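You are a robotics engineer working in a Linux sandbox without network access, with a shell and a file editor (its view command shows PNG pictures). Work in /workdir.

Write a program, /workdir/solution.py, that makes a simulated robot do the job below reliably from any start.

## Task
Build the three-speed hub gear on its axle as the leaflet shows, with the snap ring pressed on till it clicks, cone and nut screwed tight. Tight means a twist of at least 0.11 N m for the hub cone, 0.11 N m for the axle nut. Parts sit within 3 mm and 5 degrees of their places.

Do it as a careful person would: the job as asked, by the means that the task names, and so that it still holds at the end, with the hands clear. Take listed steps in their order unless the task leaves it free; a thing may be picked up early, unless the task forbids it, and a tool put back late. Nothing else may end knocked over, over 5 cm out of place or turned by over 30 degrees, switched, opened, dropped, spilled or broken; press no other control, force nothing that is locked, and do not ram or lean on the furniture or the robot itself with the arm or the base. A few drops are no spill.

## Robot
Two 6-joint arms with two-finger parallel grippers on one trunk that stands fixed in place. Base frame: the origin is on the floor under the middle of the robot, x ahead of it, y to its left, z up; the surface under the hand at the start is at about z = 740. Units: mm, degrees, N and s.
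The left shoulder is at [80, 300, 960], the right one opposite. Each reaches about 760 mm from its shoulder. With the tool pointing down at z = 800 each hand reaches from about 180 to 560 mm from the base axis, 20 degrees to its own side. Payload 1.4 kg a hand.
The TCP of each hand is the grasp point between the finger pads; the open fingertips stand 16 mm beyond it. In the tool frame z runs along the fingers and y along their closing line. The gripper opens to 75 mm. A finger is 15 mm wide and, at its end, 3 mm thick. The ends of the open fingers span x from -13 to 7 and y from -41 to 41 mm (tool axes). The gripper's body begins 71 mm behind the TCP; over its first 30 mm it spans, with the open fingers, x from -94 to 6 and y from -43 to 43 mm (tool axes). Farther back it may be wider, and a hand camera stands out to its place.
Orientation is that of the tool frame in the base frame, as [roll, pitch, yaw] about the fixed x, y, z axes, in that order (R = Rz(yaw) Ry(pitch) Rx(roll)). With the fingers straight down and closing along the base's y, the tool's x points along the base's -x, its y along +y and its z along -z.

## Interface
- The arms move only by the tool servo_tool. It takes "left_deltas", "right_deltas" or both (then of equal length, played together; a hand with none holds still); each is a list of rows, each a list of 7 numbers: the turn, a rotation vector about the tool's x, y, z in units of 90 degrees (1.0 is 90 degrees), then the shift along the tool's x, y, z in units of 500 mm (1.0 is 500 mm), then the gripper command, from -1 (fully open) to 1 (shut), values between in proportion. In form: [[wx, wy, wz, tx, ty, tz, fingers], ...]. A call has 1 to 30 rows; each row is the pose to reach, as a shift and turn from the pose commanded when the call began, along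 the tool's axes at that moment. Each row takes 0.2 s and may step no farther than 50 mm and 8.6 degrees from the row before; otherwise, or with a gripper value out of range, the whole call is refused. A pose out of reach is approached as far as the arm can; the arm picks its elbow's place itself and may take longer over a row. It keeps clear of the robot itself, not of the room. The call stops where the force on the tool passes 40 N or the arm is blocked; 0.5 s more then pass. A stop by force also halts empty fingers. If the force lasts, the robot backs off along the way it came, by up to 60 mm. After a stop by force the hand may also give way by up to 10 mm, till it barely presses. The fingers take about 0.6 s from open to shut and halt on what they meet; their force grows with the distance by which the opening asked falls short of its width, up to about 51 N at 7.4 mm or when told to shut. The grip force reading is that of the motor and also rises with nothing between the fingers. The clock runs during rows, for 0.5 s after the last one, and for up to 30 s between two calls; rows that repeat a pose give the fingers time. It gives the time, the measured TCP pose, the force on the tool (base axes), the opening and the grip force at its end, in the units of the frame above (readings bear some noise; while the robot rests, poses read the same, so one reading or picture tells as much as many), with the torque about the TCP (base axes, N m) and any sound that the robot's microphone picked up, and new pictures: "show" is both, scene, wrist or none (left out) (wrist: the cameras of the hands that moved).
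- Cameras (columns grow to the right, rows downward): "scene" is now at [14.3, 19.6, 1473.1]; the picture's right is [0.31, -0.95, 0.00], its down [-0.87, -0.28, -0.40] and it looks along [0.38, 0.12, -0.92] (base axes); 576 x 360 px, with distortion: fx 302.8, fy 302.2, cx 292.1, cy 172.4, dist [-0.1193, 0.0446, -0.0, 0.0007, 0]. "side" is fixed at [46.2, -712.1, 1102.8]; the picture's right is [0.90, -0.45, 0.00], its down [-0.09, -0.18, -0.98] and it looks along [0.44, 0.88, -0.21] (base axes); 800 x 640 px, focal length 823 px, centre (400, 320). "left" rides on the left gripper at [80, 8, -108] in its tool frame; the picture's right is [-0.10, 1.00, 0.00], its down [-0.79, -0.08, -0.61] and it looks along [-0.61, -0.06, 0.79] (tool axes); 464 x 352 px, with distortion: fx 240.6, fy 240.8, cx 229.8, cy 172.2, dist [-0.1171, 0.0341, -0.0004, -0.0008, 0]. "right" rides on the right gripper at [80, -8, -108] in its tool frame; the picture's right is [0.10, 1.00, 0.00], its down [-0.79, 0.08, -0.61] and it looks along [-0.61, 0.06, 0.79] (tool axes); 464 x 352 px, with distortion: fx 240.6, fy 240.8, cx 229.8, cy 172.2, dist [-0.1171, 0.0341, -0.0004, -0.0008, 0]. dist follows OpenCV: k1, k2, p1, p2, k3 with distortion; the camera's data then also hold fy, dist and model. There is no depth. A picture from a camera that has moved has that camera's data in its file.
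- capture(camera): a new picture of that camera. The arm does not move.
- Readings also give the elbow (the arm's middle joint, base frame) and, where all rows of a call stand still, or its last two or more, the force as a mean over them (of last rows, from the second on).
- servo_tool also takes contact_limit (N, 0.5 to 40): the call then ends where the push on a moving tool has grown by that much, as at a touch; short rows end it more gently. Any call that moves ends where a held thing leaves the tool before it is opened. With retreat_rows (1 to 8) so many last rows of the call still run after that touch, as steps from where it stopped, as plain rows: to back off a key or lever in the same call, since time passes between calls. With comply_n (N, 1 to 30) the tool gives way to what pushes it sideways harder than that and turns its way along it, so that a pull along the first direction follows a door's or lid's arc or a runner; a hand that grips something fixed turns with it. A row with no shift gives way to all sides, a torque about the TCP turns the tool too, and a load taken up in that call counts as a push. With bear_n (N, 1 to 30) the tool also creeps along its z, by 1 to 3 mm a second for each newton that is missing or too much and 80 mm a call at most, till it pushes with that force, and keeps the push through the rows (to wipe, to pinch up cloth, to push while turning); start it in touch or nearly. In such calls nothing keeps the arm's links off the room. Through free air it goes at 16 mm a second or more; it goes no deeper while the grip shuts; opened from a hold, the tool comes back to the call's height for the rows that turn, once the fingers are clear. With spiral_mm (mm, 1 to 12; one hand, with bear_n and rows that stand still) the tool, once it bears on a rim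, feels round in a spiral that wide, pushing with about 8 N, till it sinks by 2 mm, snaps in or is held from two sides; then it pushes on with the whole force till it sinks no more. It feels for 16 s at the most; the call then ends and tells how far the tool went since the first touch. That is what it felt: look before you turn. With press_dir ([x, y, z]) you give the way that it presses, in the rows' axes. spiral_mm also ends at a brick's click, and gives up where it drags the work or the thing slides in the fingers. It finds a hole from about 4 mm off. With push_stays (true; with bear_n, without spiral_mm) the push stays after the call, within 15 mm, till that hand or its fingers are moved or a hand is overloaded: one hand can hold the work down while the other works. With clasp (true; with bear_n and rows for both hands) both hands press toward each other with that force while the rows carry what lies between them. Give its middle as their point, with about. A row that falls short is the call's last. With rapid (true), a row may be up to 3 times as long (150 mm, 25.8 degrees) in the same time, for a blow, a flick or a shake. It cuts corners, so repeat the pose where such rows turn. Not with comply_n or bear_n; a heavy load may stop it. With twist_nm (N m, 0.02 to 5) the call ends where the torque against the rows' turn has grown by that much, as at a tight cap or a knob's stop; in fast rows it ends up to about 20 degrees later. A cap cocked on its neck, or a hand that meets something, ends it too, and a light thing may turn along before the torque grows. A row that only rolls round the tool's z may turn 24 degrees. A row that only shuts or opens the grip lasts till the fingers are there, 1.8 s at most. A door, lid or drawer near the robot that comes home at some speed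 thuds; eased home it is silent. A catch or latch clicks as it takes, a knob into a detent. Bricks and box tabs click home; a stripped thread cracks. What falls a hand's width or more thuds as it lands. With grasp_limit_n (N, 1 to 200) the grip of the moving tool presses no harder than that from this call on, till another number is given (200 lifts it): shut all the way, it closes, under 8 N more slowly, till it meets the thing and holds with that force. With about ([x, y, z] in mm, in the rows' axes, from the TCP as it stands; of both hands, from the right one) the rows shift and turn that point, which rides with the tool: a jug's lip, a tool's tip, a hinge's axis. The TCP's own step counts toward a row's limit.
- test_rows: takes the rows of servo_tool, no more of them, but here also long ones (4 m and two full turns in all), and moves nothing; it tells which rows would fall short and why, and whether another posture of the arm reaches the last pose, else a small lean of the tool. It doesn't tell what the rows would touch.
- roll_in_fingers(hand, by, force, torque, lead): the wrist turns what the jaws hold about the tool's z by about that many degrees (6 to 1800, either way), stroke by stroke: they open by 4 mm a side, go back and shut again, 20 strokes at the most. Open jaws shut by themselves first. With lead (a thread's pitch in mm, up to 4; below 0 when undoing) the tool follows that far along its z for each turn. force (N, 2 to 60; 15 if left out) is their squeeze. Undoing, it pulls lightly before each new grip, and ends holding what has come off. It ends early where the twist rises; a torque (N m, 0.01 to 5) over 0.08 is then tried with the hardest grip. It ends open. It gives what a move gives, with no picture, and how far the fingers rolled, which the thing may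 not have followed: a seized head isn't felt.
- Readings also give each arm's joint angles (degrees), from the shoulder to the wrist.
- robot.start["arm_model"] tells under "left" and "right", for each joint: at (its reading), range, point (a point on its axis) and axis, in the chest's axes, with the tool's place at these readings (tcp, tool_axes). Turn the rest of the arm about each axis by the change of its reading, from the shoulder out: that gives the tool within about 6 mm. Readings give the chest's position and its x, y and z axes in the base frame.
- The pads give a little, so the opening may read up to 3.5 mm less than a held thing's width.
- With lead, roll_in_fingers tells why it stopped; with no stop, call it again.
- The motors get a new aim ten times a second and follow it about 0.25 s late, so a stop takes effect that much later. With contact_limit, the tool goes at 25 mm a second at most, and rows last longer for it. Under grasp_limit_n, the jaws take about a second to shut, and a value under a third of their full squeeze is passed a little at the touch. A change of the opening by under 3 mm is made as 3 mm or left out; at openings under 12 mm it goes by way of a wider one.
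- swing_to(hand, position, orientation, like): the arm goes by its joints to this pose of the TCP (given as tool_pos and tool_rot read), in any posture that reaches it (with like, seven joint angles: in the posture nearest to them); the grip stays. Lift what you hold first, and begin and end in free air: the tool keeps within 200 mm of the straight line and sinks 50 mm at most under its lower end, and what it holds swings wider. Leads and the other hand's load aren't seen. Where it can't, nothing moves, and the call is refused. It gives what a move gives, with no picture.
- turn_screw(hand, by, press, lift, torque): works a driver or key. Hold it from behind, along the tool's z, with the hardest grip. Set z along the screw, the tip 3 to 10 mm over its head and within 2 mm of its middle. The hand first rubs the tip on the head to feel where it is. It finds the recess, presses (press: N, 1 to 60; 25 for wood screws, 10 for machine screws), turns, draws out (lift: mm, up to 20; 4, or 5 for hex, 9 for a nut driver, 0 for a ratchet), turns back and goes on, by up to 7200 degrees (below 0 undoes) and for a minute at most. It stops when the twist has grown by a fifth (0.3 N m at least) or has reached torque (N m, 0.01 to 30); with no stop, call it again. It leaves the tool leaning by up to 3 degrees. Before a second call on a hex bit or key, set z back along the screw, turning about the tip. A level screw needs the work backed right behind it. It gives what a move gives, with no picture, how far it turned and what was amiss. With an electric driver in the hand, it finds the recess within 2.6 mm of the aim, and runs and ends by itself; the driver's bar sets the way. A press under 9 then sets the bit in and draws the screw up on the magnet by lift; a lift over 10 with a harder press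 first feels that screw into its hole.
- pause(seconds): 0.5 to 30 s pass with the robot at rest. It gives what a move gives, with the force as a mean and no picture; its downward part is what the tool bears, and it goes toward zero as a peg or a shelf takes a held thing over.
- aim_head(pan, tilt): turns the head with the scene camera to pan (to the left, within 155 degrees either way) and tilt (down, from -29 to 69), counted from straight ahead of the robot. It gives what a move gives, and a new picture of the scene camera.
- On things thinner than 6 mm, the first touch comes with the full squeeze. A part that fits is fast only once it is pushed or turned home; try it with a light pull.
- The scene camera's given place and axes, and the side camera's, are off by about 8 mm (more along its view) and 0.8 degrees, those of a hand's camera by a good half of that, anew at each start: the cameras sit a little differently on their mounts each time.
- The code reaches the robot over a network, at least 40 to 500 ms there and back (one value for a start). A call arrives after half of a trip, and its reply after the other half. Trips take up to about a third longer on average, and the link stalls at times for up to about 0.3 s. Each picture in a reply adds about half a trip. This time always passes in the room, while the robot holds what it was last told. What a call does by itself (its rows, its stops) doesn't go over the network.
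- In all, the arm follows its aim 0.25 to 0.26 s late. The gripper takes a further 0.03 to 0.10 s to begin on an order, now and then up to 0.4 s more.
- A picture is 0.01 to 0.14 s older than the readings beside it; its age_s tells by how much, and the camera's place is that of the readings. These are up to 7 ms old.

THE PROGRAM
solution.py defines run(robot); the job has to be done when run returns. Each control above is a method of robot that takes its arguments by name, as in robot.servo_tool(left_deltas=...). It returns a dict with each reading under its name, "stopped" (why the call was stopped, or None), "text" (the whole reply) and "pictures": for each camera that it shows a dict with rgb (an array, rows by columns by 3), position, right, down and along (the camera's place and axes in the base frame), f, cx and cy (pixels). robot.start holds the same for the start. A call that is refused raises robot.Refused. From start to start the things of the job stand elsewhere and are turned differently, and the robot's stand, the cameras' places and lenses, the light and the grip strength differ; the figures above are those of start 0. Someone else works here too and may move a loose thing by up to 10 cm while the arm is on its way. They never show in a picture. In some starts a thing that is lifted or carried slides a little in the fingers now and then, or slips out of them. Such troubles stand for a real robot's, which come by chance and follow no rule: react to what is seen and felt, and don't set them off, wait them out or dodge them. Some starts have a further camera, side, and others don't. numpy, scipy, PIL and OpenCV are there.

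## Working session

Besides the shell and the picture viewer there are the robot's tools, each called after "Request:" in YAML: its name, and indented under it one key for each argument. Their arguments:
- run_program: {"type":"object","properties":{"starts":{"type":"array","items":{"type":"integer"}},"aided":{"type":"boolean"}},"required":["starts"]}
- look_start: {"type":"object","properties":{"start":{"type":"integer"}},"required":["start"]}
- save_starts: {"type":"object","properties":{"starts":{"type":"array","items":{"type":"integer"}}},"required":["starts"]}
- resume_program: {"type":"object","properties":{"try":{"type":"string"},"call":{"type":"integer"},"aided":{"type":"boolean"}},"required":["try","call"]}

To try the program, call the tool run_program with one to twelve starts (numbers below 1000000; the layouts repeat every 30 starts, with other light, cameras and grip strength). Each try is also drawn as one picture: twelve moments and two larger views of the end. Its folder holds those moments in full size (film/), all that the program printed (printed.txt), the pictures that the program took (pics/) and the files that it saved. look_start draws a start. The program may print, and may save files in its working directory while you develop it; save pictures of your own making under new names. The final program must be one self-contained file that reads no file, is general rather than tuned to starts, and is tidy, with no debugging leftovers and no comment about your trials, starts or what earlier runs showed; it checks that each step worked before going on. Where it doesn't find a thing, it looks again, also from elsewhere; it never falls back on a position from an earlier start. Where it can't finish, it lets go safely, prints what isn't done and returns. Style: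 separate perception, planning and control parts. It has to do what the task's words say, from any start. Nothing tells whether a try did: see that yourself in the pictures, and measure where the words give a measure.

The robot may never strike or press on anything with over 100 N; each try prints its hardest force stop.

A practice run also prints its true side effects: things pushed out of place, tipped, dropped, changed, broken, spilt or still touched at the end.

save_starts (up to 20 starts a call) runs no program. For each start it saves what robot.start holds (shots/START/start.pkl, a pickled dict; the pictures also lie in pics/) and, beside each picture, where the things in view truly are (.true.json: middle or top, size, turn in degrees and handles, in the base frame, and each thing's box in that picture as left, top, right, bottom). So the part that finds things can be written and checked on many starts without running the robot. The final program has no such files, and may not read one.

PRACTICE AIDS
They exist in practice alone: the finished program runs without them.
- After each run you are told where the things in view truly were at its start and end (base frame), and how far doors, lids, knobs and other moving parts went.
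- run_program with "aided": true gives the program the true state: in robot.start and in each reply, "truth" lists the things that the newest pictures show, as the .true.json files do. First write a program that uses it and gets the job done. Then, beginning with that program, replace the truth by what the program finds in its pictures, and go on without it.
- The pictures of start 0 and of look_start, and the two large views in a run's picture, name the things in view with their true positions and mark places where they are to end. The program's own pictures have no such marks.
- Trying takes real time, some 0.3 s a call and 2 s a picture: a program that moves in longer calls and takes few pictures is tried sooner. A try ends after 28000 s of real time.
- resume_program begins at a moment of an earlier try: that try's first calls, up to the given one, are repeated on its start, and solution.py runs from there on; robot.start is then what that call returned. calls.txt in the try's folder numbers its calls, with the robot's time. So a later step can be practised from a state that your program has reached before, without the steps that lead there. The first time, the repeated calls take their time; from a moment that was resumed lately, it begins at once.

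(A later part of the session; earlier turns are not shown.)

```bash
cd /workdir; cat src/49_gauging.py src/34_parts.py src/36_leaflet.py src/32_models.py
```

```text
# ---------------------------------------------------------------------------
# Perception: gauging parts at the axle with both hands' cameras
# ---------------------------------------------------------------------------

def in_fingers(hold, kind):
    """Covariance of a held part's pose: it may slide and swing between the pads, but hardly across them."""
    narrow = kind.radius < 8
    return spread((0.7, 0.2 if narrow else 0.6, 0.7), (0.5, 2, 0.5) if narrow else 2, hold, apply(inv(hold), FINGERTIP[0]))


def joined(bodies, origin, spacing=1.5):
    """One shape, in the frame origin, of upright bodies."""
    return functools.reduce(lambda shape, body: shape.join(body[0], inv(origin) @ body[1]), bodies, Shape(spacing))


def likeliest(shape, poses, views, others, penalties=0.0):
    """The one of the poses at which the shape's edges best suit the views."""
    full = 0.4 * len(shape.edges(np.array([200, 0, 0]))[0])
    merit = [sum(merits(view, shape, pose, np.zeros((1, 2)), others, full)[0] for view in views) for pose in poses]
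    return poses[np.argmax(np.subtract(merit, penalties))]


class Gauge:
    """What a view by the working hand and one by the watching hand show of the stack on the axle."""

    def __init__(self, bench, views, focus, free=()):
        """The free parts of the stack are measured anew; the hands' errors are taken about the focus."""
        self.bench, self.views, self.hand, self.free, self.load = bench, views, views[0].own, free, None
        self.errors = {hand.body: Freedom(frame(focus), spread(2, 0.35)) for hand in (views[0].own, views[0].other)}
        self.fingers = Rider(*views[1].blockers[1], self.errors[self.hand.body], screens=False)
        axle, *stack = bench.built
        self.groups = collections.defaultdict(list)
        for part in stack:
            rest = next((one for one in stack if not {one, *one.carriers} & set(free)), None)
            self.groups[next((one for one in (part, *part.carriers) if one in free), rest)].append(part)
        play = Freedom(axle.pose, spread((0.4, 0.4, 0.01), 0.01))
        self.riders = {axle: Rider(joined([axle.body], axle.pose), axle.pose)}
        for part, members in self.groups.items():
            freedoms = self.riders[part.carrier].freedoms if part.carrier in free else (play,)
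            if part in free:
                freedoms += (Freedom(part.pose, spread(0.25, (1.2, 1.2, 1)) if part.carrier in free else spread(0.5, (0.7, 0.7, 4))),)
            self.riders[part] = Rider(joined([one.body for one in members], part.pose, 1.0 if part in free else 1.5), part.pose, *freedoms)

    @property
    def tool(self):
        return self.errors[self.hand.body].motion @ self.hand.body.tool(self.hand.posture)

    def others(self, *parts):
        return [(rider.shape, rider.pose) for part, rider in self.riders.items() if part not in parts]

    def register(self, load=None, hold=None):
        """Finds the hands' errors from the stack and the working fingers alone."""
        cover = [] if load is None else [Rider(Shape().solid(np.concatenate(load.kind.shape.hulls)), self.tool @ hold)]
        stack = joined([part.body for part in self.bench.built], self.bench.fixture, 2)
        for view in self.views:
            shift = match(view.update(), stack, self.bench.fixture, 7, [(one.shape, one.pose) for one in cover], 1, 0.001)[0]
            error = self.errors[view.own.body]
            error.x[:3] = -view.pose[:3, :2] @ shift * norm(self.bench.axle + 80 * UP - view.pose[:3, 3]) / view.focal[0]
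        cover = [Rider(one.shape, self.tool @ hold) for one in cover]
        adjust(self.views, self.errors, [*self.riders.values(), self.fingers, *cover], (3, 3, 2, 2))

    def find_held(self, kind, hold, known):
        """Seeks a part that may have slid or swung between the pads, which is less likely once its hold is known."""
        (own, watcher), at, others = self.views, self.tool @ hold, self.others()
        pinch, closing = apply(self.tool, FINGERTIP.mean(0)), self.tool[:3, 1]
        sight_line = unit(apply(at, UP * kind.height / 2) - own.pose[:3, 3])
        across, slides = np.cross(sight_line, closing), np.arange(-10, 11) * 0.6
        poses, penalties = [], []
        wide = kind.radius > 20
        for swing in np.outer((-1, 1), (3, 6, 10, 14, 18, 23, 28, 34, 41, 50) if wide else (7, 15, 25, 38, 55, 75)).ravel().tolist() + [0]:
            pose = turned(at, closing * swing, pinch)
            shifts = own.project(pinch + np.outer(slides, across)) - own.project(pinch)
            slide = slides[np.argmax(merits(own, kind.shape, pose, shifts, others) - (slides / 16) ** 2)]
            for depth in slides[::1 if abs(swing) < 8 else 2 if abs(swing) < 20 else 3]:
                poses.append(shifted(pose, slide * across + depth * sight_line))
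                moved = slide ** 2 + depth ** 2
                penalties.append(moved / 16 ** 2 + known * min(0.15, moved / 30) + (0.04 if wide else 0.11) * min(30, abs(swing)) ** 0.3)
        gains = (watcher.novelty - 0.5) * ~silhouette(watcher, watcher.blockers[1:])
        gains *= (norm(pinch - watcher.pose[:3, 3]) / watcher.focal[0]) ** 2 / (kind.radius * kind.height + 30)
        covers = [gains[silhouette(watcher, [(kind.shape, pose)])].sum() for pose in poses]
        finalists = [likeliest(kind.shape, poses[first:], self.views, others, np.subtract(penalties, covers)[first:]) for first in (-len(slides), 0)]
        if finalists[0] is not finalists[1]:
            scores = [fit(kind.shape, pose, spread(0.7, 2), self.views, others, (2, 2)).score for pose in finalists]
            return inv(self.tool) @ finalists[int(scores[1] > scores[0] - 0.1)]
        return inv(self.tool) @ finalists[0]

    def add_held(self, part, hold):
        error = self.errors[self.hand.body]
        start = inv(error.motion) @ self.tool @ hold
        self.groups[part] = [part]
        self.riders[part] = Rider(part.kind.shape, start, error, Freedom(start, in_fingers(hold, part.kind)))

    def find_turn(self, carrier, span):
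        """Finds how far a free part has spun on the axle, by what it carries or else by its marks."""
        pose, riders = self.riders[carrier].pose, self.bench.riders(carrier)
        others = self.others(carrier, *riders)
        if len(riders) * carrier.kind.period >= 180:
            turns = np.arange(-span, span + 1, 2.5)
            found = likeliest(joined([part.body for part in riders], carrier.pose, 1.0), [pose @ upright((0, 0, 0), turn) for turn in turns],
                              self.views, [*others, (carrier.kind.shape, pose)], 0.001 * np.abs(turns))
        else:
            found = by_marks(carrier.kind, pose, self.views, others, span)
        freedom = self.riders[carrier].freedoms[-1]
        for rider in self.riders.values():
            if freedom in rider.freedoms:
                rider.start = turned(rider.start, UP * wrap(yaw_of(found) - yaw_of(pose)), freedom.pose[:3, 3])

    def measure(self, load, hold, known):
        """Fits everything to the views; where they agree, the parts take their measured poses."""
        self.load = load
        self.register(load, hold)
        if load is not None:
            self.add_held(load, self.find_held(load.kind, hold, known))
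        if self.free and self.free[0].kind.marks:
            self.find_turn(self.free[0], 10 if known else 50)
        adjust(self.views, self.errors, [*self.riders.values(), self.fingers], (3, 2, 2))
        newest = load or self.free[-1]
        good = all(rider.score > (0.35 if part is newest else 0.22) or rider.samples < 15 for part, rider in self.riders.items())
        if good:
            self.accept()
        return good

    def accept(self):
        for part, members in self.groups.items():
            pose = self.riders[part].pose
            if part.kind.marks and part in (*self.free, self.load) and not self.bench.riders(part):
                pose = by_marks(part.kind, pose, self.views, self.others(part), 8)
            motion = pose @ inv(part.pose)
            for one in members:
                one.pose = motion @ one.pose


class Approach:
    """Follows a part at rest through the views of a hand that closes in on it; the hand may be off by some millimetres."""

    def __init__(self, bench, part, view):
        self.bench, self.part, self.level = bench, part, part.pose[2, 3]
        self.views, self.trays, self.credit, self.may_lean = [], [], 0.0, bench.may_lean(part)
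        self.add(view)

    def add(self, view):
        """Takes in a view. Over the tray, the earlier views are moved so that they see the tray where this one does."""
        for earlier in self.views:
            earlier.slack = 0.8
        view.attention = np.float32(view.clear)
        if self.part.home is not None:
            shape, guess = self.bench.tray_shape(1.5), (self.trays or [self.bench.tray])[-1]
            tray = max((sight(view, shape, guess, doubt) for doubt in (3, 8)[:1 if self.trays else 2]), key=lambda found: found.score).pose
            for earlier in self.views:
                earlier.pose, earlier.slack = tray @ inv(guess) @ earlier.pose, 0.8
            self.trays.append(tray)
        view.slack = 0.05
        self.views.append(view)

    def backdrops(self):
        bench = self.bench
        known = [one.body for one in bench.on_tray + bench.loose + bench.built[1:] if one is not self.part]
        return [Backdrop(view, bench.fixture, bench.tray, known) for view in self.views]

    def guesses(self):
        """Poses to start from, how far off they may be, and the bodies that may hide the part."""
        part, kind, others = self.part, self.part.kind, self.bench.bodies([self.part])[self.may_lean:]
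        if self.trays:
            rest = [(one.kind.shape, self.trays[-1] @ one.home) for one in self.bench.on_tray if one is not part]
            return [self.trays[-1] @ part.home], (1, 1, 0.7), [(TRAY, self.trays[-1]), *rest]
        if len(self.views) > 2:
            return [part.pose], (2, 2, 1.5), others
        turns = np.arange(0, 180, 12) if part.lying else np.arange(0, kind.period if kind.period and not kind.marks else 1, 7 if kind.flat else 12)
        if self.may_lean:
            tilts, levels = [0 * UP] + [14 * direction(azimuth) for azimuth in range(0, 360, 45)], self.bench.levels_under(part)
            poses = [frame(part.pose[:3, 3], rot(tilt) @ rot(UP * (yaw_of(part.pose) + turn))) for turn in turns for tilt in tilts]
            return [start for level in np.arange(min(levels), max(levels) + 4, 4)
                    for start in self.seek([raised(pose, level - pose[2, 3]) for pose in poses], 12, others)], (10, 10, 5), others
        return self.seek([turned(part.pose, UP * turn, part.middle) for turn in turns], 10, others), (10, 10, 1.5), others

    def seek(self, poses, doubt, others):
        """The likeliest of some poses, and the same end for end where that tells."""
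        kind = self.part.kind
        places, merit = zip(*seek_resting(kind, poses, self.backdrops, doubt, others))
        pose = np.average(places, 0, np.maximum(merit, 0.01) ** 4)
        return [pose] + [turned(pose, UP * 180, apply(pose, UP * kind.height / 2))] * bool(kind is PAWL and tilt_of(pose) > 45)

    def nearby(self, others):
        """Poses to start from for a part that may have toppled or been nudged."""
        kind, bench = self.part.kind, self.bench
        spots = [self.part.middle + (x, y, 0) for x, y in itertools.product(range(-20, 21, 10), repeat=2)]
        spots = [(*spot[:2], support(spot, bench.fixture, bench.tray)) for spot in spots if bench.vacant(spot, self.part)]
        poses = [pose for spot in spots for pose in resting_poses(kind, spot)]
        groups = [[pose for pose in poses if (tilt_of(pose) > 45) == lying] for lying in (False, True)]
        return [start for group in groups if group for start in self.seek(group, 7, others)]

    def keyed(self, pose, others):
        """The pose turned as the part's marks or lugs show."""
        kind = self.part.kind
        if kind is SPROCKET and not self.trays:
            lugs = yaw_of(by_marks(kind, pose, self.views[:2], others, marks=LUGS))
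            return min((pose @ upright((0, 0, 0), teeth * kind.period) for teeth in range(13)), key=lambda one: abs(wrap(yaw_of(one) - lugs, 120)))
        return by_marks(kind, pose, self.views[:2], others) if kind.marks else pose

    def best_fit(self, starts, doubt, others, level=None):
        """The best of the fits from some poses, which are held to the level if that is given."""
        tilt, fits = 8 if self.may_lean else 0.4, []
        for start in starts:
            expected = start if level is None else raised(start, level - start[2, 3])
            fits.append(fit(self.part.kind.shape, expected, spread(doubt, (tilt, tilt, 8), start), self.views, others, start=start))
        return max(fits, key=lambda found: found.score)

    def locate(self, view):
        """Fits the part to the views so far; tells whether its edges, with some credit for its colour, show it there."""
        self.add(view)
        (starts, doubt, others), on_level = self.guesses(), not (self.trays or self.may_lean)
        found = self.best_fit(starts, doubt, others, self.level if on_level else None)
        if found.score < 0.6 and on_level and len(self.views) == 2 and (starts := self.nearby(others)):
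            other = self.best_fit(starts, (4, 4, 0.5), others)
            note("nearby", found.score, other.score, other.samples, tilt_of(other.pose))
            if other.score > max(0.5, found.score + 0.1):
                found, self.level = other, other.pose[2, 3]
        if len(self.views) == 2 and not self.trays:
            self.credit = 0.15 * np.clip(np.mean([one.covers(self.part.kind, found.pose, np.zeros((1, 2))) for one in self.backdrops]), 0, 1)
        note("locate", self.part, self.views, found.score, found.pose, round(self.credit, 2))
        if found.score + self.credit < 0.4:
            return False
        self.part.pose = self.keyed(found.pose, others)
        return True
def tube(radius, height, bore, spacing=1.0):
    return Shape(spacing).cylinder(radius, 0, height).circle(bore, height)


PIN_HOLES = ngon(16.05, 3)
PAWL_SLOTS = ngon(17.7, 2, 90)
SNAP_BORE = 18


def cage_shape():
    shape = Shape().cylinder(28, 0, 5).cylinder(23.6, 5, 18).circle(9.1, 18)
    for hole in PIN_HOLES:
        shape.circle(2.7, 18, hole)
    return shape


def plate_shape():
    shape = tube(22, 5, 5.35, 1.5)
    for hole in PIN_HOLES:
        shape.circle(2.8, 5, hole)
    return shape


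def gear_ring_shape():
    shape = Shape().cylinder(28, 0, 33.8).cylinder(24, 33.8, 40).circle(10.9, 40)
    for slot in PAWL_SLOTS:
        shape.outline(rectangle(13.2, 6.1, slot), 40)
    return shape


def sprocket_shape():
    tooth = np.array([(22.9, -3.4), (29.3, -1.7), (29.3, 1.7), (22.9, 3.4)])
    teeth = np.concatenate([tooth @ rot(UP * (7 + k * 360 / 13))[:2, :2].T for k in range(13)])
    shape = Shape(1.5).outline(teeth, 4.05).circle(18, 5)
    return shape.cylinder(22, 0, 5, rims=(False, False), flanks=False).cylinder(29.3, 1, 4, rims=(False, False), flanks=False)


def pawl_shape():
    half = np.array([(3.35, -2.5), (6, -0.45), (6, 2.5)])
    return Shape(1).prism(np.r_[half, -half], 0, 14)


def ball_ring_shape():
    return Shape().cylinder(29, 0, 19).cylinder(27.7, 19, 20, rims=(False, False), flanks=False).circle(14.9, 20)


def driver_shape():
    return (Shape().cylinder(13.8, 0, 9.7).cylinder(21.5, 9.7, 13.3).cylinder(17.55, 13.3, 26, rims=(True, False))
            .circle(17.55, 27.5).circle(12.4, 27.5))


def cone_shape():
    return Shape(1).cylinder(10.1, 0, 2.2, rims=(True, False)).cylinder(12.3, 2.2, 13.7).circle(4.5, 13.7)


Marks = collections.namedtuple("Marks", "rings width phase period")
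Marks.__doc__ = "Holes, grooves or lugs: circles (radius and height) that run through them, and their width, bearing and spacing in degrees."
LUGS = Marks([(16.6, 4), (17.1, 4)], 10, 0, 120)
BRASS, DARK, SILVER, BLUE = "brass", "dark", "silver", "blue"


class Kind:
    """A kind of part: its shape, the turn after which it looks the same (0 if round), and its colour."""

    def __init__(self, name, shape, period, colour, marks=None):
        self.name, self.shape, self.period, self.colour, self.marks = name, shape, period, colour, marks
        corners = np.concatenate(shape.hulls)
        self.height, self.radius = corners[:, 2].max(), np.hypot(*corners[:, :2].T).max()
        self.flat, self.edge_count = bool(self.height < 6), len(shape.edges(np.array([200, 0, 0]))[0])
        self.shows_at = self.height * (0.85 if colour == SILVER else 0.5)


AXLE = Kind("axle", FIXTURE, 180, SILVER)
CAGE = Kind("planet cage", cage_shape(), 120, BRASS, Marks([(radius, 18) for radius in (15, 16, 17)], 18, 0, 120))
PIN = Kind("pinion pin", Shape(1).cylinder(2.5, 0.5, 27.3, rims=(True, False)).circle(1.8, 28).circle(1.8, 0), 0, SILVER)
PINION = Kind("planet pinion", tube(8, 10, 2.7), 0, DARK)
PLATE = Kind("cage plate", plate_shape(), 120, BRASS, Marks([(radius, 5) for radius in (15, 16, 17)], 18, 0, 120))
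CLUTCH = Kind("sliding clutch", tube(8, 19, 5.05).prism(rectangle(24, 6), 0, 4).prism(rectangle(6, 24), 0, 4), 90, DARK)
GEAR_RING = Kind("gear ring", gear_ring_shape(), 180, SILVER, Marks([(radius, 40) for radius in (16.7, 17.7, 18.7)], 42, 90, 180))
SPRING = Kind("clutch spring", Shape(1).cylinder(6.7, 0.7, 17.3), 0, BLUE)
PAWL = Kind("pawl", pawl_shape(), 180, DARK)
BALL_RING = Kind("ball ring", ball_ring_shape(), 0, DARK)
DRIVER = Kind("sprocket driver", driver_shape(), 120, SILVER, Marks([(17.3, height) for height in (15.5, 18, 20.5, 23, 25)], 14, 0, 120))
SPROCKET = Kind("sprocket", sprocket_shape(), 360 / 13, DARK)
SNAP_RING = Kind("snap ring", Shape().cylinder(21.95, 0.5, 4.5).circle(SNAP_BORE, 4.5), 0, BLUE)
RACE = Kind("ball race", Shape(1).cylinder(11.8, 0.5, 4).circle(5.6, 4), 0, BRASS)
CONE = Kind("hub cone", cone_shape(), 0, DARK)
NUT = Kind("axle nut", Shape(1).prism(ngon(9.85, 6), 0, 8.6).circle(5.2, 8.6), 60, SILVER)

PARTS_LIST = collections.Counter({CAGE: 1, PIN: 3, PINION: 3, PLATE: 1, CLUTCH: 1, GEAR_RING: 1, SPRING: 1, PAWL: 2,
                                  BALL_RING: 1, DRIVER: 1, SPROCKET: 1, SNAP_RING: 1, RACE: 1, CONE: 1, NUT: 1})
LYING = {PAWL: 2.5, SPRING: 7.0, PIN: 2.5, PINION: 7.8}
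ON_TRAY = [(PIN, upright((-62, 95, 10))), (PIN, upright((-62, 55, 10))), (PIN, upright((-62, 15, 10))),
           (PLATE, upright((-5, 80.2, 20), 40)), (SPROCKET, upright((15.2, -5.2, 20), 10)),
           (SNAP_RING, upright((45.2, -88.5, 20))), (RACE, upright((-17.3, -85.8, 20)))]
TRAY = Shape(2.5).prism(rectangle(164, 240.4), 0, 10).prism(rectangle(28, 230.6, (-62, 0)), 10, 16)
for (kind, pose), radius in zip(ON_TRAY[3:], (11, 20, 19, 8)):
    TRAY.cylinder(radius, 10, 20, pose[:2, 3], rims=(False, False), flanks=False)
TRAY_FITTINGS = Shape().cylinder(6, 10, 22, (55, 80)).solid(box((-66, -58), (-88, -24), (15, 16)))


def loaded_tray(contents=ON_TRAY, spacing=2.5):
    """The tray with the parts that it holds."""
    shape = Shape(spacing).join(TRAY, np.eye(4))
    for kind, pose in contents:
        shape.join(kind.shape, pose)
    return shape


# ---------------------------------------------------------------------------
# The leaflet
# ---------------------------------------------------------------------------

AXLE_TOP, PAWL_LEAN = 146.7, 7.5


class Step(collections.namedtuple("Step", "kind carrier height entries offsets period drop", defaults=([(0, 0)], 0, 0))):
    """A part, the part that locates it, its foot's height when it is let go, the heights at which it enters a fit,
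    its places on the locating part, the turns by which it fits there (0 if any), and how much deeper it ends."""

    @property
    def eccentric(self):
        return self.kind in (PIN, PINION, PAWL)

    @property
    def home(self):
        return self.height - self.drop


LEAFLET = [Step(CAGE, AXLE, 41.4, (AXLE_TOP, 69.6)),
           Step(PIN, CAGE, 49.6, (59.4,), PIN_HOLES),
           Step(PINION, PIN, 59.4, (77.6,)),
           Step(PLATE, CAGE, 69.4, (AXLE_TOP, 77.6), period=120),
           Step(CLUTCH, AXLE, 74.4, (AXLE_TOP,)),
           Step(GEAR_RING, CAGE, 47.4, (77.6, 69.4)),
           Step(SPRING, AXLE, 93.4, (AXLE_TOP,)),
           Step(PAWL, GEAR_RING, 83.6, (87.4,), PAWL_SLOTS, 180, 2.2),
           Step(BALL_RING, GEAR_RING, 82, (95.4,)),
           Step(DRIVER, BALL_RING, 91.8, (AXLE_TOP, 102)),
           Step(SPROCKET, DRIVER, 105.8, (117.8,), period=120),
           Step(SNAP_RING, DRIVER, 112.3, (119.5,), drop=1.3),
           Step(RACE, DRIVER, 121.5, (AXLE_TOP,), drop=5),
           Step(CONE, AXLE, 126.5, (AXLE_TOP,), drop=4),
           Step(NUT, AXLE, 142.3, (AXLE_TOP,), drop=6)]


class Site(collections.namedtuple("Site", "step carrier offset")):
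    """One place of a step."""

    def seat(self, yaw=0.0, height=None):
        """The part's pose there, turned as near to yaw as it fits, or the same at another height."""
        if self.step.period:
            yaw += wrap(yaw_of(self.carrier.pose) - yaw, self.step.period)
        top = apply(self.carrier.pose, (*self.offset, self.carrier.kind.height))
        return upright((*top[:2], TABLE + (self.step.height if height is None else height)), yaw)

    def held(self, yaw=0.0, height=None):
        """The same while a hand holds the part: a pawl leans outward, so that the inner finger clears the axle."""
        seat, lean = self.seat(yaw, height), PAWL_LEAN * (self.step.kind is PAWL)
        return turned(seat, lean * direction(heading(self.carrier.pose[:3, :2] @ self.offset) + 90), seat[:3, 3])

    @property
    def movable(self):
        """The parts that locate the place and may have shifted on the axle, outermost first."""
        return [part for part in (self.carrier, *self.carrier.carriers) if part.kind is not AXLE][::-1]


CAMERA = (80, 0, -108)


def mirrored(points, opening):
    """Points of one finger (y counted from its pad), placed on both fingers."""
    return [(np.array(points, float) + (0, opening / 2, 0)) * (1, side, 1) for side in (1, -1)]


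def finger_outline(opening):
    """The edges of the fingers that the hand's own camera sees."""
    shape = Shape(2)
    for chain in ([(4.87, 0, 16.45), (4.87, 3.34, 16.45), (5.57, 7.77, -11.25), (5.51, 23.16, -48)],
                  [(5.58, 3.36, -50), (4.87, 0, 16.45), (-5.98, 0, 14.33), (-20.68, 0.5, 0),
                   (-40.42, 1.86, -22), (-56.06, 2.78, -40)]):
        for points in mirrored(chain, opening):
            for start, end in zip(points, points[1:]):
                shape.line(start, end)
    return shape


def box(x, y, z):
    return list(itertools.product(x, y, z))


@functools.lru_cache(maxsize=None)
def hand_shape(opening, with_camera=True):
    """The gripper's bodies in the tool frame."""
    sections = [[(front, inner, z), (front, outer, z), (back, rear, z), (back, inner, z)] for z, front, back, inner, outer, rear in
                ((16.9, 5.24, -5.37, 0, 3.34, 2.72), (-11.25, 5.53, -30.8, 1.3, 7.77, 8.38), (-48, 5.54, -66.1, 3.3, 23.2, 22.4))]
    shape = Outline(2)
    for corners in (sections[0] + sections[1], sections[1] + sections[2], box((-92, 6), (3, 24), (-70, -48))):
        for finger in mirrored(corners, opening):
            shape.solid(finger)
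    for tip, middle, root in zip(*(mirrored(section, opening) for section in sections)):
        for start, end in (*zip(tip, np.roll(tip, 1, 0)), *zip(tip, middle), *zip(middle, (middle + root) / 2)):
            shape.line(start, end)
    shape.solid(box((-94, 6), (-45, 45), (-130, -56)))
    if with_camera:
        shape.solid(apply(frame(CAMERA, rot((0, -37.7, 0))), box((-22, 22), (-30, 30), (-27, 1))))
        shape.solid(box((-25, 90), (-25, 25), (-140, -115))).solid(box((-78, 12), (-35, 35), (-205, -130)))
    return shape


FINGERTIP = np.array([(5.24, 0, 16.9), (-5.37, 0, 16.9)])
FINGER_END = box((-5.37, 5.24), (0, 3.3), (16.9,))
PEDESTAL = Shape().solid(box((-160, 166), (-422, 422), (841, 899)))
KEEP_OUT = Shape().solid(box((0, 185), (-440, 440), (825, 915)))
FIXTURE = (Shape(2.5).prism(rectangle(64, 96), 0, 7.25).prism(rectangle(39.5, 39.5), 7.25, 28.2)
           .cylinder(12.76, 28.2, 40.8).cylinder(8.6, 40.8, 59).cylinder(8.57, 59, 69.6, rims=(False, True))
           .cylinder(4.67, 69.6, 145, rims=(False, False)).circle(3.66, 146.7))
FIXTURE_BASE = Shape().solid(box((-32, 32), (-48, 48), (0, 7.25))).solid(box((-19.7, 19.7), (-19.7, 19.7), (7, 28.2)))
FIXTURE_FITTINGS = Shape().cylinder(12, 28, 70).cylinder(4.7, 70, 147)
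for bolt in rectangle(40.1, 74.3):
    FIXTURE.circle(4.9, 11.45, bolt)
    FIXTURE_FITTINGS.cylinder(4.9, 7.25, 11.45, bolt)
```

```bash
cd /workdir; cat src/50_planning.py
```

```text
# ---------------------------------------------------------------------------
# Planning: grasps, clear ways and places to watch from
# ---------------------------------------------------------------------------

Grip = collections.namedtuple("Grip", "width tip pitch force")
Grip.__doc__ = "Width between the pads, height of the fingertips on the part, the pitch that suits best, and the squeeze."
GRIPS = {CAGE: Grip(47.2, 10, 47, 45), PIN: Grip(5, 19, 44, 35), PINION: Grip(14.8, 1.5, 36, 45),
         PLATE: Grip(44, 0, 36, 45), CLUTCH: Grip(15, 8, 28, 45), GEAR_RING: Grip(56, 24, 32, 50),
         SPRING: Grip(14, 8, 28, 45), PAWL: Grip(5, 7, 44, 40), BALL_RING: Grip(58, 8, 28, 50),
         DRIVER: Grip(35.2, 17, 28, 45), SPROCKET: Grip(58, -2, 20, 45), SNAP_RING: Grip(43.9, 1, 20, 45),
         RACE: Grip(23.6, 1.2, 24, 35), CONE: Grip(24.8, 4, 20, 45), NUT: Grip(17, 2.5, 20, 45)}
HOVER = 45.0
GAP_AT_AXLE, GRAZING = 0.5, -1.0
STEEP, TIPPING, TIPPED = (20, 10, 30, 0, 38, -10, 42, 45, 48, -20, -30), -34, 47


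def grasp(part, azimuth, pitch):
    """The tool pose at which the fingertips pinch a part; one that lies is taken near its top if it is to be stood up."""
    kind, R = part.kind, leaning(UP, azimuth, pitch)[:3, :3]
    point = part.pose[:3, 3] + UP * max(GRIPS[kind].tip, 0.8 if part.pose[2, 3] < TABLE + 15 else -9)
    if part.lying:
        toward_top = max(kind.height / 10, GRIPS[kind].tip - kind.height / 2)
        point = part.middle + direction(azimuth) * toward_top * (pitch == TIPPING) - UP * min(LYING[kind] + 0.3, 5)
    share, tips = np.clip(0.5 + pitch / 60, 0.1, 0.9), FINGERTIP @ R.T
    return frame(point - np.r_[(share * tips[0] + (1 - share) * tips[1])[:2], tips[:, 2].min()], R)


def grasp_azimuths(part, pitch, anyhow=False):
    """The azimuths from which the fingers close squarely on a part; anyhow adds those at which it turns to suit them."""
    if part.lying:
        step = 180 if part.kind is not PAWL else 360 if pitch == TIPPING else 90
        square = heading(part.pose[:3, 2]) + np.arange(0, 359.9, step)
        return np.add.outer(square, (0, -15, 15, -28, 28) if anyhow else 0).ravel()
    if part.kind is PAWL:
        return yaw_of(part.pose) + np.add.outer((0, 180), (0, -15, 15, -28, 28, 93) if anyhow else (0, -15, 15)).ravel()
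    teeth = 13 if part.pose[2, 3] < TABLE + 15 else 26
    step, phase = {NUT: (60, 0), SPROCKET: (360 / teeth, 7)}.get(part.kind, (12, -yaw_of(part.pose)))
    azimuths = yaw_of(part.pose) + phase + np.arange(0, 359.9, step)
    return azimuths[np.abs(np.sin(np.radians(azimuths - heading(part.pose[:3, 2])))) * tilt_of(part.pose) < 7]


def twist_in_grip(part, tool):
    """By how many degrees the closing fingers turn a part about the vertical."""
    if part.lying:
        return wrap(azimuth_of(tool) - heading(part.pose[:3, 2]), 90 if part.kind is PAWL else 180)
    return wrap(azimuth_of(tool) - yaw_of(part.pose), 90) if part.kind is PAWL else 0.0


def hold_of(part, tool):
    """A part's pose in the tool frame once the fingers have shut on it."""
    turn = wrap(azimuth_of(tool) - heading(part.pose[:3, 2])) if part.lying and part.kind is not PAWL else twist_in_grip(part, tool)
    hold = inv(tool) @ turned(part.pose, UP * turn, part.middle)
    return shifted(hold, (0, -apply(hold, UP * part.kind.height / 2)[1], 0))


def width_in(kind, hold):
    """The width of a held part between the pads."""
    return (12, 5, 14)[np.argmax(np.abs(hold[1, :3]))] if kind is PAWL else GRIPS[kind].width


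@functools.lru_cache(maxsize=None)
def hand_planes(opening):
    """The bounding planes of the hand's bodies, those of all but the fingers with an allowance."""
    solids = [planes + (0, 0, 0, -3 * (corners[:, 2].min() < -100)) for planes, corners in hand_shape(opening).solids]
    return np.concatenate(solids), np.cumsum([0] + [len(planes) for planes in solids[:-1]])


class Room:
    """The free space round one hand."""

    def __init__(self, bodies, points=()):
        self.points = np.concatenate([apply(pose, shape.cloud) for shape, pose in bodies] + list(points))
        self.tree = cKDTree(self.points)

    def clearance(self, tool, opening, load=None):
        """About how far (up to 30 mm) the hand, and the load that it holds, keep from everything."""
        planes, starts = hand_planes(round(opening))
        near = self.points[self.tree.query_ball_point(apply(tool, (0, 0, -95)), 165)]
        gap = min(30, apply(tool, np.concatenate(hand_shape(round(opening)).hulls[6:]))[:, 2].min() - TABLE - 3)
        if len(near):
            near = apply(inv(tool), near)
            near = near[(np.abs(near[:, 1]) < 92) & (near[:, 2] < 47)]
            gap = np.maximum.reduceat(near @ planes[:, :3].T + planes[:, 3], starts, axis=1).min(initial=gap)
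        if load is not None:
            gap = min(gap, self.tree.query(apply(tool, load), distance_upper_bound=30)[0].min())
        return gap

    def wrist_clearance(self, arm, joints):
        """How far the motor that stands out from an arm's wrist keeps from everything."""
        return self.tree.query(apply(arm.chain.frames(joints + arm.body.errors[:6])[4], (-55, 0, 0)))[0] - 42

    def arm_clearance(self, arm, joints, opening, load=None):
        return min(self.clearance(arm.body.tool_at(joints), opening, load), self.wrist_clearance(arm, joints))


def arm_cloud(arm, joints=None):
    """Points on the hand and the forearm, grown a little."""
    frames = arm.chain.frames((arm.posture.joints if joints is None else joints) + arm.body.errors[:6])
    links = [a + np.outer(np.linspace(0, 1, 8), b - a) for a, b in zip(frames[1:4, :3, 3], frames[2:5, :3, 3])]
    around = np.r_[np.eye(3), -np.eye(3)] * 45
    hand = hand_shape(round(arm.opening / 25) * 25).cloud
    outward = (hand - hand.mean(0)) / np.linalg.norm(hand - hand.mean(0), axis=1)[:, None]
    return np.r_[apply(frames[6], hand + 10 * outward), (np.concatenate(links)[:, None] + around).reshape(-1, 3)]


Way = collections.namedtuple("Way", "arm pick place opening anyhow beyond", defaults=(False, 0))
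Way.__doc__ = "The tool poses that take a part and set it down; beyond is how far past its middle the fingers pinch it."


class Planner:
    """Chooses how to take a part and how to bring it to its place."""

    def __init__(self, bench, arms):
        self.bench, self.arms, self.tried = bench, arms, []
        self.own_body = Room([(PEDESTAL, np.eye(4))])

    def room(self, without=(), other=None, robot=PEDESTAL, bodies=(), points=()):
        """The free space without some parts, and with the other arm and further things."""
        return Room([(robot, np.eye(4)), *self.bench.bodies(without), *bodies],
                    [self.bench.clutter, *points] + ([] if other is None else [arm_cloud(other)]))

    @staticmethod
    def reaches(arm, tool, margin=4):
        joints = arm.body.joints(tool)
        return arm.chain.margin(joints) > margin and joints[2] > 2.5 * margin + 5 and all(np.abs(joints - one).max() > 2.5 * margin for one in arm.barred)

    def highest(self, arm, tool, rise):
        """The tool pose raised by so much, or as far as the arm reaches."""
        heights = np.linspace(0, rise, math.ceil(rise / 5) + 1)[1:] if rise > 0 else []
        return raised(tool, max(itertools.takewhile(lambda height: self.reaches(arm, raised(tool, height), 2), heights), default=0))

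    def leeway(self, arm, room, tool, opening, rise):
        """How far the hand keeps from everything as it comes straight down to the pose from so high above it."""
        reached = all(self.reaches(arm, raised(tool, height)) for height in (0, rise))
        least = room.wrist_clearance(arm, arm.body.joints(tool)) if reached else -30
        for height in 0, 8, 18, 30, rise:
            if least > -2:
                least = min(least, room.clearance(raised(tool, height), opening) - 0.04 * height)
        return least

    @staticmethod
    def strain(arm, tool):
        """A cost for poses at which the arm is nearly stretched."""
        return 0.5 * max(0, 45 - arm.body.joints(tool)[2])

    @staticmethod
    def askew(arm, tool):
        """By how many degrees the hand points away from straight out."""
        return wrap(azimuth_of(tool) - heading(tool[:3, 3] - arm.chain.base))

    def picks(self, part, pitches, anyhow=False):
        """All grasps on a part that an arm reaches, each with its cost."""
        for arm, pitch in itertools.product(self.arms, pitches):
            for tool in (grasp(part, azimuth, pitch) for azimuth in grasp_azimuths(part, pitch, anyhow)):
                if abs(self.askew(arm, tool)) < (105 if anyhow else 75) and self.reaches(arm, tool):
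                    yield (abs(pitch - pitches[0]) + 0.12 * abs(self.askew(arm, tool)) + abs(twist_in_grip(part, tool))
                           + 0.3 * self.strain(arm, tool) + 25 * self.drawbacks(part, tool)), arm, tool

    def drawbacks(self, part, tool):
        """Counts the like grasps that were tried in vain, a pawl that may spin when pinched by its edges, and the heights
        of the hand at which the stack hides the part or at which the robot's own body is near."""
        count = sum(norm(untwist(inv(tool) @ one)) < 20 for one in self.tried)
        count += 2 * (part.kind is PAWL and abs(tool[:3, 1] @ part.pose[:3, 0]) > 0.7)
        if tool[0, 3] < 330:
            count += sum(max(0, 1 - self.own_body.clearance(raised(tool, height), 30) / 22) for height in (0, HOVER))
        if 15 < norm((part.middle - self.bench.axle)[:2]) < 100:
            for eye in apply(tool, CAMERA) + np.outer((0, HOVER), UP):
                count += any(one.kind.shape.hides(apply(inv(one.pose), part.middle[None]), apply(inv(one.pose), eye), 3)[0] for one in self.bench.built)
        return count

    def placings(self, arm, site, hold):
        """The tool poses that seat a held part, each with its cost, the handiest first."""
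        found = []
        for yaw in np.arange(0, 359.9, site.step.period or 8):
            tool = site.held(yaw) @ inv(hold)
            askew, aside = abs(self.askew(arm, tool)), site.step.eccentric * abs(self.turn_toward(arm, site, azimuth_of(tool)))
            if askew < 46 and aside < 21:
                found.append((0.2 * askew + 0.3 * aside + self.strain(arm, raised(tool, 20)), tool))
        return sorted(found, key=lambda one: one[0])

    def turn_toward(self, arm, site, azimuth=None):
        """The turn of the carrier that presents a site to a hand: on the near side of the axle, a pawl's on the watcher's side."""
        azimuth = heading(self.bench.axle - arm.chain.base) if azimuth is None else azimuth
        return wrap(azimuth + 180 + 90 * arm.sign * (site.step.kind is PAWL) - heading(site.seat()[:3, 3] - self.bench.axle))

    def seats(self, arm, room, step, tool, gap=GAP_AT_AXLE):
        """Whether the hand can bring the part of a step down to the tool pose."""
        rise = max(step.entries) - step.height + (35 if step.eccentric else 10)
        return self.leeway(arm, room, tool, loose_for(step.kind), rise) > gap

    def placing(self, arm, room, site, hold, gaps=(GAP_AT_AXLE, GRAZING)):
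        tools = [tool for _, tool in self.placings(arm, site, hold)]
        return next((tool for gap in gaps for tool in tools if self.seats(arm, room, site.step, tool, gap)), None)

    def presented(self, arm, site):
        """The site as it will be once its carrier is turned to face the arm."""
        if not site.step.eccentric:
            return site
        return site._replace(carrier=Part(site.carrier.kind, turned(site.carrier.pose, UP * self.turn_toward(arm, site), self.bench.axle)))

    def way(self, part, site, without=()):
        """The handiest grasp that takes the part from where it is to the site; a pin, which does not stand, even if it lies."""
        if part.lying and part.kind is not PIN or self.bench.may_lean(part):
            return None
        root = site.movable[:1] * site.step.eccentric
        room, options = self.room([part, *without, *(self.bench.riders(root[0]) if root else ())]), []
        for cost, arm, pick in self.picks(part, [TIPPING] if part.lying else pitches_for(part.kind)):
            options += [(cost + more, arm, pick, place) for more, place in self.placings(arm, self.presented(arm, site), hold_of(part, pick))[:1]]
        for _, arm, pick, place in sorted(options, key=lambda option: option[0]):
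            if self.leeway(arm, room, pick, wide_for(part.kind), HOVER) > 5 and self.seats(arm, room, site.step, place):
                return Way(arm, pick, place, wide_for(part.kind))
        return None

    def set_downs(self, arm, part, hold, pitch):
        """The tool poses of a pitch that put a held part on a bare spot, the handiest first, and its poses there."""
        room, axle, bare = self.room([part], robot=KEEP_OUT), self.bench.axle, self.bench.bare
        gaps = room.tree.query(np.c_[bare, np.full(len(bare), TABLE + 8)])[0] - part.kind.radius
        reaches = np.array([np.linalg.norm(bare - one.chain.base[:2], axis=1) for one in self.arms])
        handy = 310 if tilt_of(leaning((0, 0, 0), 0, pitch) @ hold) > 45 else 420
        costs = np.abs(reaches.min(0) - handy) + 0.4 * np.linalg.norm(bare - axle[:2], axis=1) - 3 * np.minimum(gaps, 60)
        spots = bare[[i for i in np.argsort(costs) if gaps[i] > 28]]
        while len(spots):
            spot, spots = spots[0], spots[np.linalg.norm(spots - spots[0], axis=1) > 50]
            for askew in 0, -30, 30, -60, 60, -90, 90:
                tool = leaning((0, 0, 0), heading(spot - arm.chain.base[:2]) + askew, pitch)
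                corners = apply(tool @ hold, np.concatenate(part.kind.shape.hulls))
                tool = shifted(tool, np.r_[spot - corners.mean(0)[:2], TABLE - corners[:, 2].min()])
                if self.leeway(arm, room, tool, wide_for(part.kind), HOVER) > 3:
                    yield tool, Part(part.kind, settled(part.kind, tool @ hold))

    def safe_picks(self, part, pitches, room, arms=None):
        """The grasps on a part that keep clear of everything else; those with little room to spare come last."""
        tight, wide = [], wide_for(part.kind)
        variants = [(wide, 0), (wide - 6, 0)] + [(wide - 6, beyond) for beyond in (3, -3, 5.5, -5.5) if part.kind is PAWL]
        for cost, arm, square in sorted(self.picks(part, pitches, anyhow=True), key=lambda option: option[0]):
            for opening, beyond in variants * (arm in (arms or self.arms)):
                way = Way(arm, shifted(square, direction(azimuth_of(square)) * beyond), None, opening, True, beyond)
                leeway = self.leeway(arm, room, way.pick, opening, HOVER)
                if leeway > 5 and not beyond:
                    yield way
                    break
                if leeway > GRAZING and not self.bench.holds_up(apply(way.pick, np.concatenate(mirrored(FINGER_END, opening)))):
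                    tight.append((min(leeway, 5) + opening / 4 - abs(beyond) / 4 - cost / 40, way))
                if leeway < -8:
                    break
        yield from (way for _, way in sorted(tight, key=lambda option: -option[0]))

    def detour(self, part, site=None):
        """A way to a bare spot, if possible one from which the part can go on to the site or be stood up."""
        def ready(moved):
            if moved.lying and (moved.kind is not PIN or site is None):
                return any(abs(twist_in_grip(moved, way.pick)) < 1 for way in self.safe_picks(moved, [TIPPING], room))
            if site is None:
                return any(itertools.islice(self.safe_picks(moved, STEEP[:1], self.later_room(part)), 1))
            return self.way(moved, site, [part])

        def cost(way):
            return abs(pitch_of(way.pick) - pitches[0]) / 20 - min(6, self.leeway(way.arm, room, way.pick, way.opening, HOVER))

        room, fallback = self.room([part]), None
        for pitches in ([TIPPING], STEEP)[not part.lying or part.kind is PIN:]:
            ways = {}
            for way in (way for arm in self.arms for way in itertools.islice(self.safe_picks(part, pitches, room, [arm]), 12)):
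                ways.setdefault((way.arm, round(pitch_of(way.pick))), way)
            for arm in sorted({arm for arm, _ in ways}, key=lambda arm: min(cost(way) for way in ways.values() if way.arm is arm)):
                spots = ((way, *spot) for way in ways.values() if way.arm is arm
                         for spot in itertools.islice(self.set_downs(arm, part, hold_of(part, way.pick), pitch_of(way.pick) if pitches is STEEP else TIPPED), 50))
                for way, place, moved in itertools.islice(spots, 100):
                    if ready(moved):
                        return way._replace(place=place)
                    fallback = fallback or way._replace(place=place)
        if fallback is None:
            raise Setback(f"there is no way to take the {part.kind.name}")
        return fallback

    def later_room(self, part):
        """The room round a part as it will be when its turn has come."""
        earlier = list(itertools.takewhile(lambda step: step.kind is not part.kind, LEAFLET))
        stack = [(step.kind.shape, upright((*self.bench.axle[:2], TABLE + step.height))) for step in earlier]
        gone = [one for one in self.bench.loose + self.bench.on_tray if any(step.kind is one.kind for step in earlier)]
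        return self.room([part, *gone], bodies=stack)

    def endangered(self):
        """A loose part that can be taken now, but can hardly be seen or taken once the stack has grown."""
        def leeway(part, room):
            way = next(self.safe_picks(part, STEEP, room), None)
            return -9 if way is None else self.leeway(way.arm, room, way.pick, way.opening, HOVER)

        for part in self.bench.loose:
            distance = norm((part.middle - self.bench.axle)[:2])
            if distance < 170 and (now := leeway(part, self.room([part]))) > -9:
                if distance < 55 or leeway(part, self.later_room(part)) < min(4, now - 2):
                    return part
        return None

    def by_nearness(self):
        return sorted(self.arms, key=lambda arm: norm((arm.chain.base - self.bench.axle)[:2]))

    def on_axle(self, part, azimuth, pitch):
        """The tool pose that holds a part squarely on the axle."""
        return grasp(Part(part.kind, upright((*self.bench.axle[:2], part.pose[2, 3]))), azimuth, pitch)

    def stroke(self, arms, part, widest, spans):
        """An arm, a pitch and the bearings between which it can turn a part on the axle, by the first of the spans that fits."""
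        room = self.room([part])

        @functools.lru_cache(maxsize=None)
        def ends(arm, pitch):
            def free(azimuth):
                return self.leeway(arm, room, self.on_axle(part, azimuth, pitch), wide_for(part.kind), 30) > GAP_AT_AXLE

            ahead = heading(self.bench.axle - arm.chain.base)
            return [[np.nan, *itertools.takewhile(free, ahead + side * np.arange(0, widest + 1, 5))][-1] for side in (-1, 1)]

        for span, arm, pitch in itertools.product(spans, arms, pitches_for(part.kind)):
            low, high = ends(arm, pitch)
            if high - low >= span - 1:
                return arm, pitch, low, high
        raise Setback(f"no hand can turn the {part.kind.name}")

    def vantages(self, arm, joints):
        """Swivels (in joint readings) to places beside a hovering hand from where its camera gains depth, the widest first."""
        room = self.room(other=arm.other)
        step = np.eye(6)[0] * np.degrees(10 / norm((arm.body.tool_at(joints)[:3, 3] - arm.chain.base)[:2]))

        def free(side):
            steps = (joints + side * k * step for k in range(1, 10))
            return side * len(list(itertools.takewhile(lambda q: room.arm_clearance(arm, q, 60) > 8, steps)))

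        near = np.sign(arm.aim[0] - joints[0])
        return [count * step for count in sorted(np.outer((1, 0.4), (free(near), free(-near))).ravel(), key=abs, reverse=True) + [0]]

    def lifted(self, arm, joints):
        """Joint readings for a pose high above this one, drawn in as far as need be."""
        tool = arm.body.tool_at(joints)
        inward = -direction(heading(tool[:3, 3] - arm.chain.base))
        for back, steeper in sorted(itertools.product(range(-120, 241, 30), range(-30, 31, 10)), key=lambda x: abs(x[0]) + 3 * abs(x[1])):
            high = shifted(turned(tool, np.cross(UP, inward) * steeper, tool[:3, 3]), inward * back + UP * max(0, TABLE + 225 - tool[2, 3]))
            if self.reaches(arm, high):
                return arm.body.joints(high)
        return joints

    def route(self, arm, goal):
        """Joint readings through which the arm swings to the goal clear of everything, if there are any."""
        room, start = self.room([arm.load], arm.other), arm.aim
        load = None if arm.load is None else apply(arm.hold, np.concatenate(arm.load.kind.shape.hulls))

        def gap(joints):
            return room.arm_clearance(arm, joints, arm.opening, load)

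        def worst(stops):
            """The least gap on the way; near the ends, where the hand has to be close to things, gaps count for more."""
            least = 20
            for a, b in zip(stops, stops[1:]):
                for q in np.linspace(a, b, math.ceil(np.abs(b - a).max() / 1.5) + 2)[1:-1]:
                    due = min(20, *(free + 0.5 * np.abs(q - end).max() for end, free in ends))
                    least = min(least, gap(q) + 20 - due)
                    if least < 10:
                        return least
            return least

        ends = [(start, gap(start) - 3), (goal, gap(goal) - 3)]
        up, over = self.lifted(arm, start), self.lifted(arm, goal)
        choices = [[], [up], [over], [up, over]]
        for posture in arm.rest, arm.outlook(0, 215, 975, 8):
            back = [np.r_[q[0], posture[1:]] for q in (start, goal)]
            choices += [[up, *back, over], [*back, over], [up, *back], back]
        best = 10, None
        for vias in choices:
            best = max(best, (worst([start, *vias, goal]), [*vias, goal]), key=lambda one: one[0])
            if best[0] >= 20:
                break
        return best[1]

    def close_ups(self, arm):
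        """Tool poses like those of the work, from which a hand sees the fixture or the tray."""
        room, fixture, tray = self.room(), self.bench.axle + 120 * UP, apply(self.bench.tray, (-30, 20, 95))
        for target, short, pitch, askew in ((tray, 40, 24, 0), (tray, 40, 44, 0), (fixture, 80, 45, -35), (fixture, 80, 25, -35),
                                            (fixture, 80, 25, 0), (fixture, 80, 45, 0), (fixture, 80, 45, 35), (fixture, 80, 25, 35)):
            azimuth = heading(target - arm.chain.base) + askew * -arm.sign
            tools = (leaning(target - direction(azimuth) * (short + back) + UP * rise, azimuth, pitch) for rise in (0, 30) for back in (0, 30, 60))
            yield from itertools.islice((tool for tool in tools if self.reaches(arm, tool, 8) and room.clearance(tool, arm.WIDE) > 25), 1)

    def lookout(self, arm, tools, points):
        """Joint readings from which the idle arm sees the points well while the other hand works at the tool poses."""
        busy = [arm_cloud(arm.other, arm.other.body.joints(tool)) for tool in tools]
        room, target, options = self.room(robot=KEEP_OUT, points=busy), np.mean(points, 0), []
        ahead, working = heading(target - arm.chain.base), azimuth_of(tools[-1])
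        for distance, swing, aside, down in itertools.product((190, 210, 230, 255, 285, 330, 420), range(-60, 61, 15), (-30, 0, 30), (22, 32)):
            across = abs(math.sin(math.radians(ahead + swing - working)))
            tool = leaning(target, ahead + swing + aside, 52.3 - down + (8 if aside else 20))
            eye = target - distance * (direction(ahead + swing) * math.cos(math.radians(down)) - UP * math.sin(math.radians(down)))
            options.append((min(across, 0.9) / (distance + 60) * (1 + abs(aside) / 200 + down / 400), shifted(tool, eye - (tool @ arm.body.mount)[:3, 3])))
        for _, tool in sorted(options, key=lambda option: -option[0]):
            if self.reaches(arm, tool) and room.clearance(tool, 0) > 20:
                eye = (tool @ arm.body.mount)[:3, 3]
                if not hand_shape(0, False).hides(apply(inv(tool), points), apply(inv(tool), eye), 3).any():
                    return arm.body.joints(tool)
        raise Setback("there is no place to watch from")


def pitches_for(kind):
    best = GRIPS[kind].pitch
    return [best + change for change in (0, 3, -3, 6, -6, 10, -10, 14, 18, 22) if best + change <= 52]


def loose_for(kind):
    """The opening that lets a part go."""
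    return max(13, GRIPS[kind].width + 7)


def wide_for(kind):
    """The opening with which the fingers come down round a part."""
    return min(Arm.WIDE, GRIPS[kind].width + (22 if kind is PAWL else 16))
```

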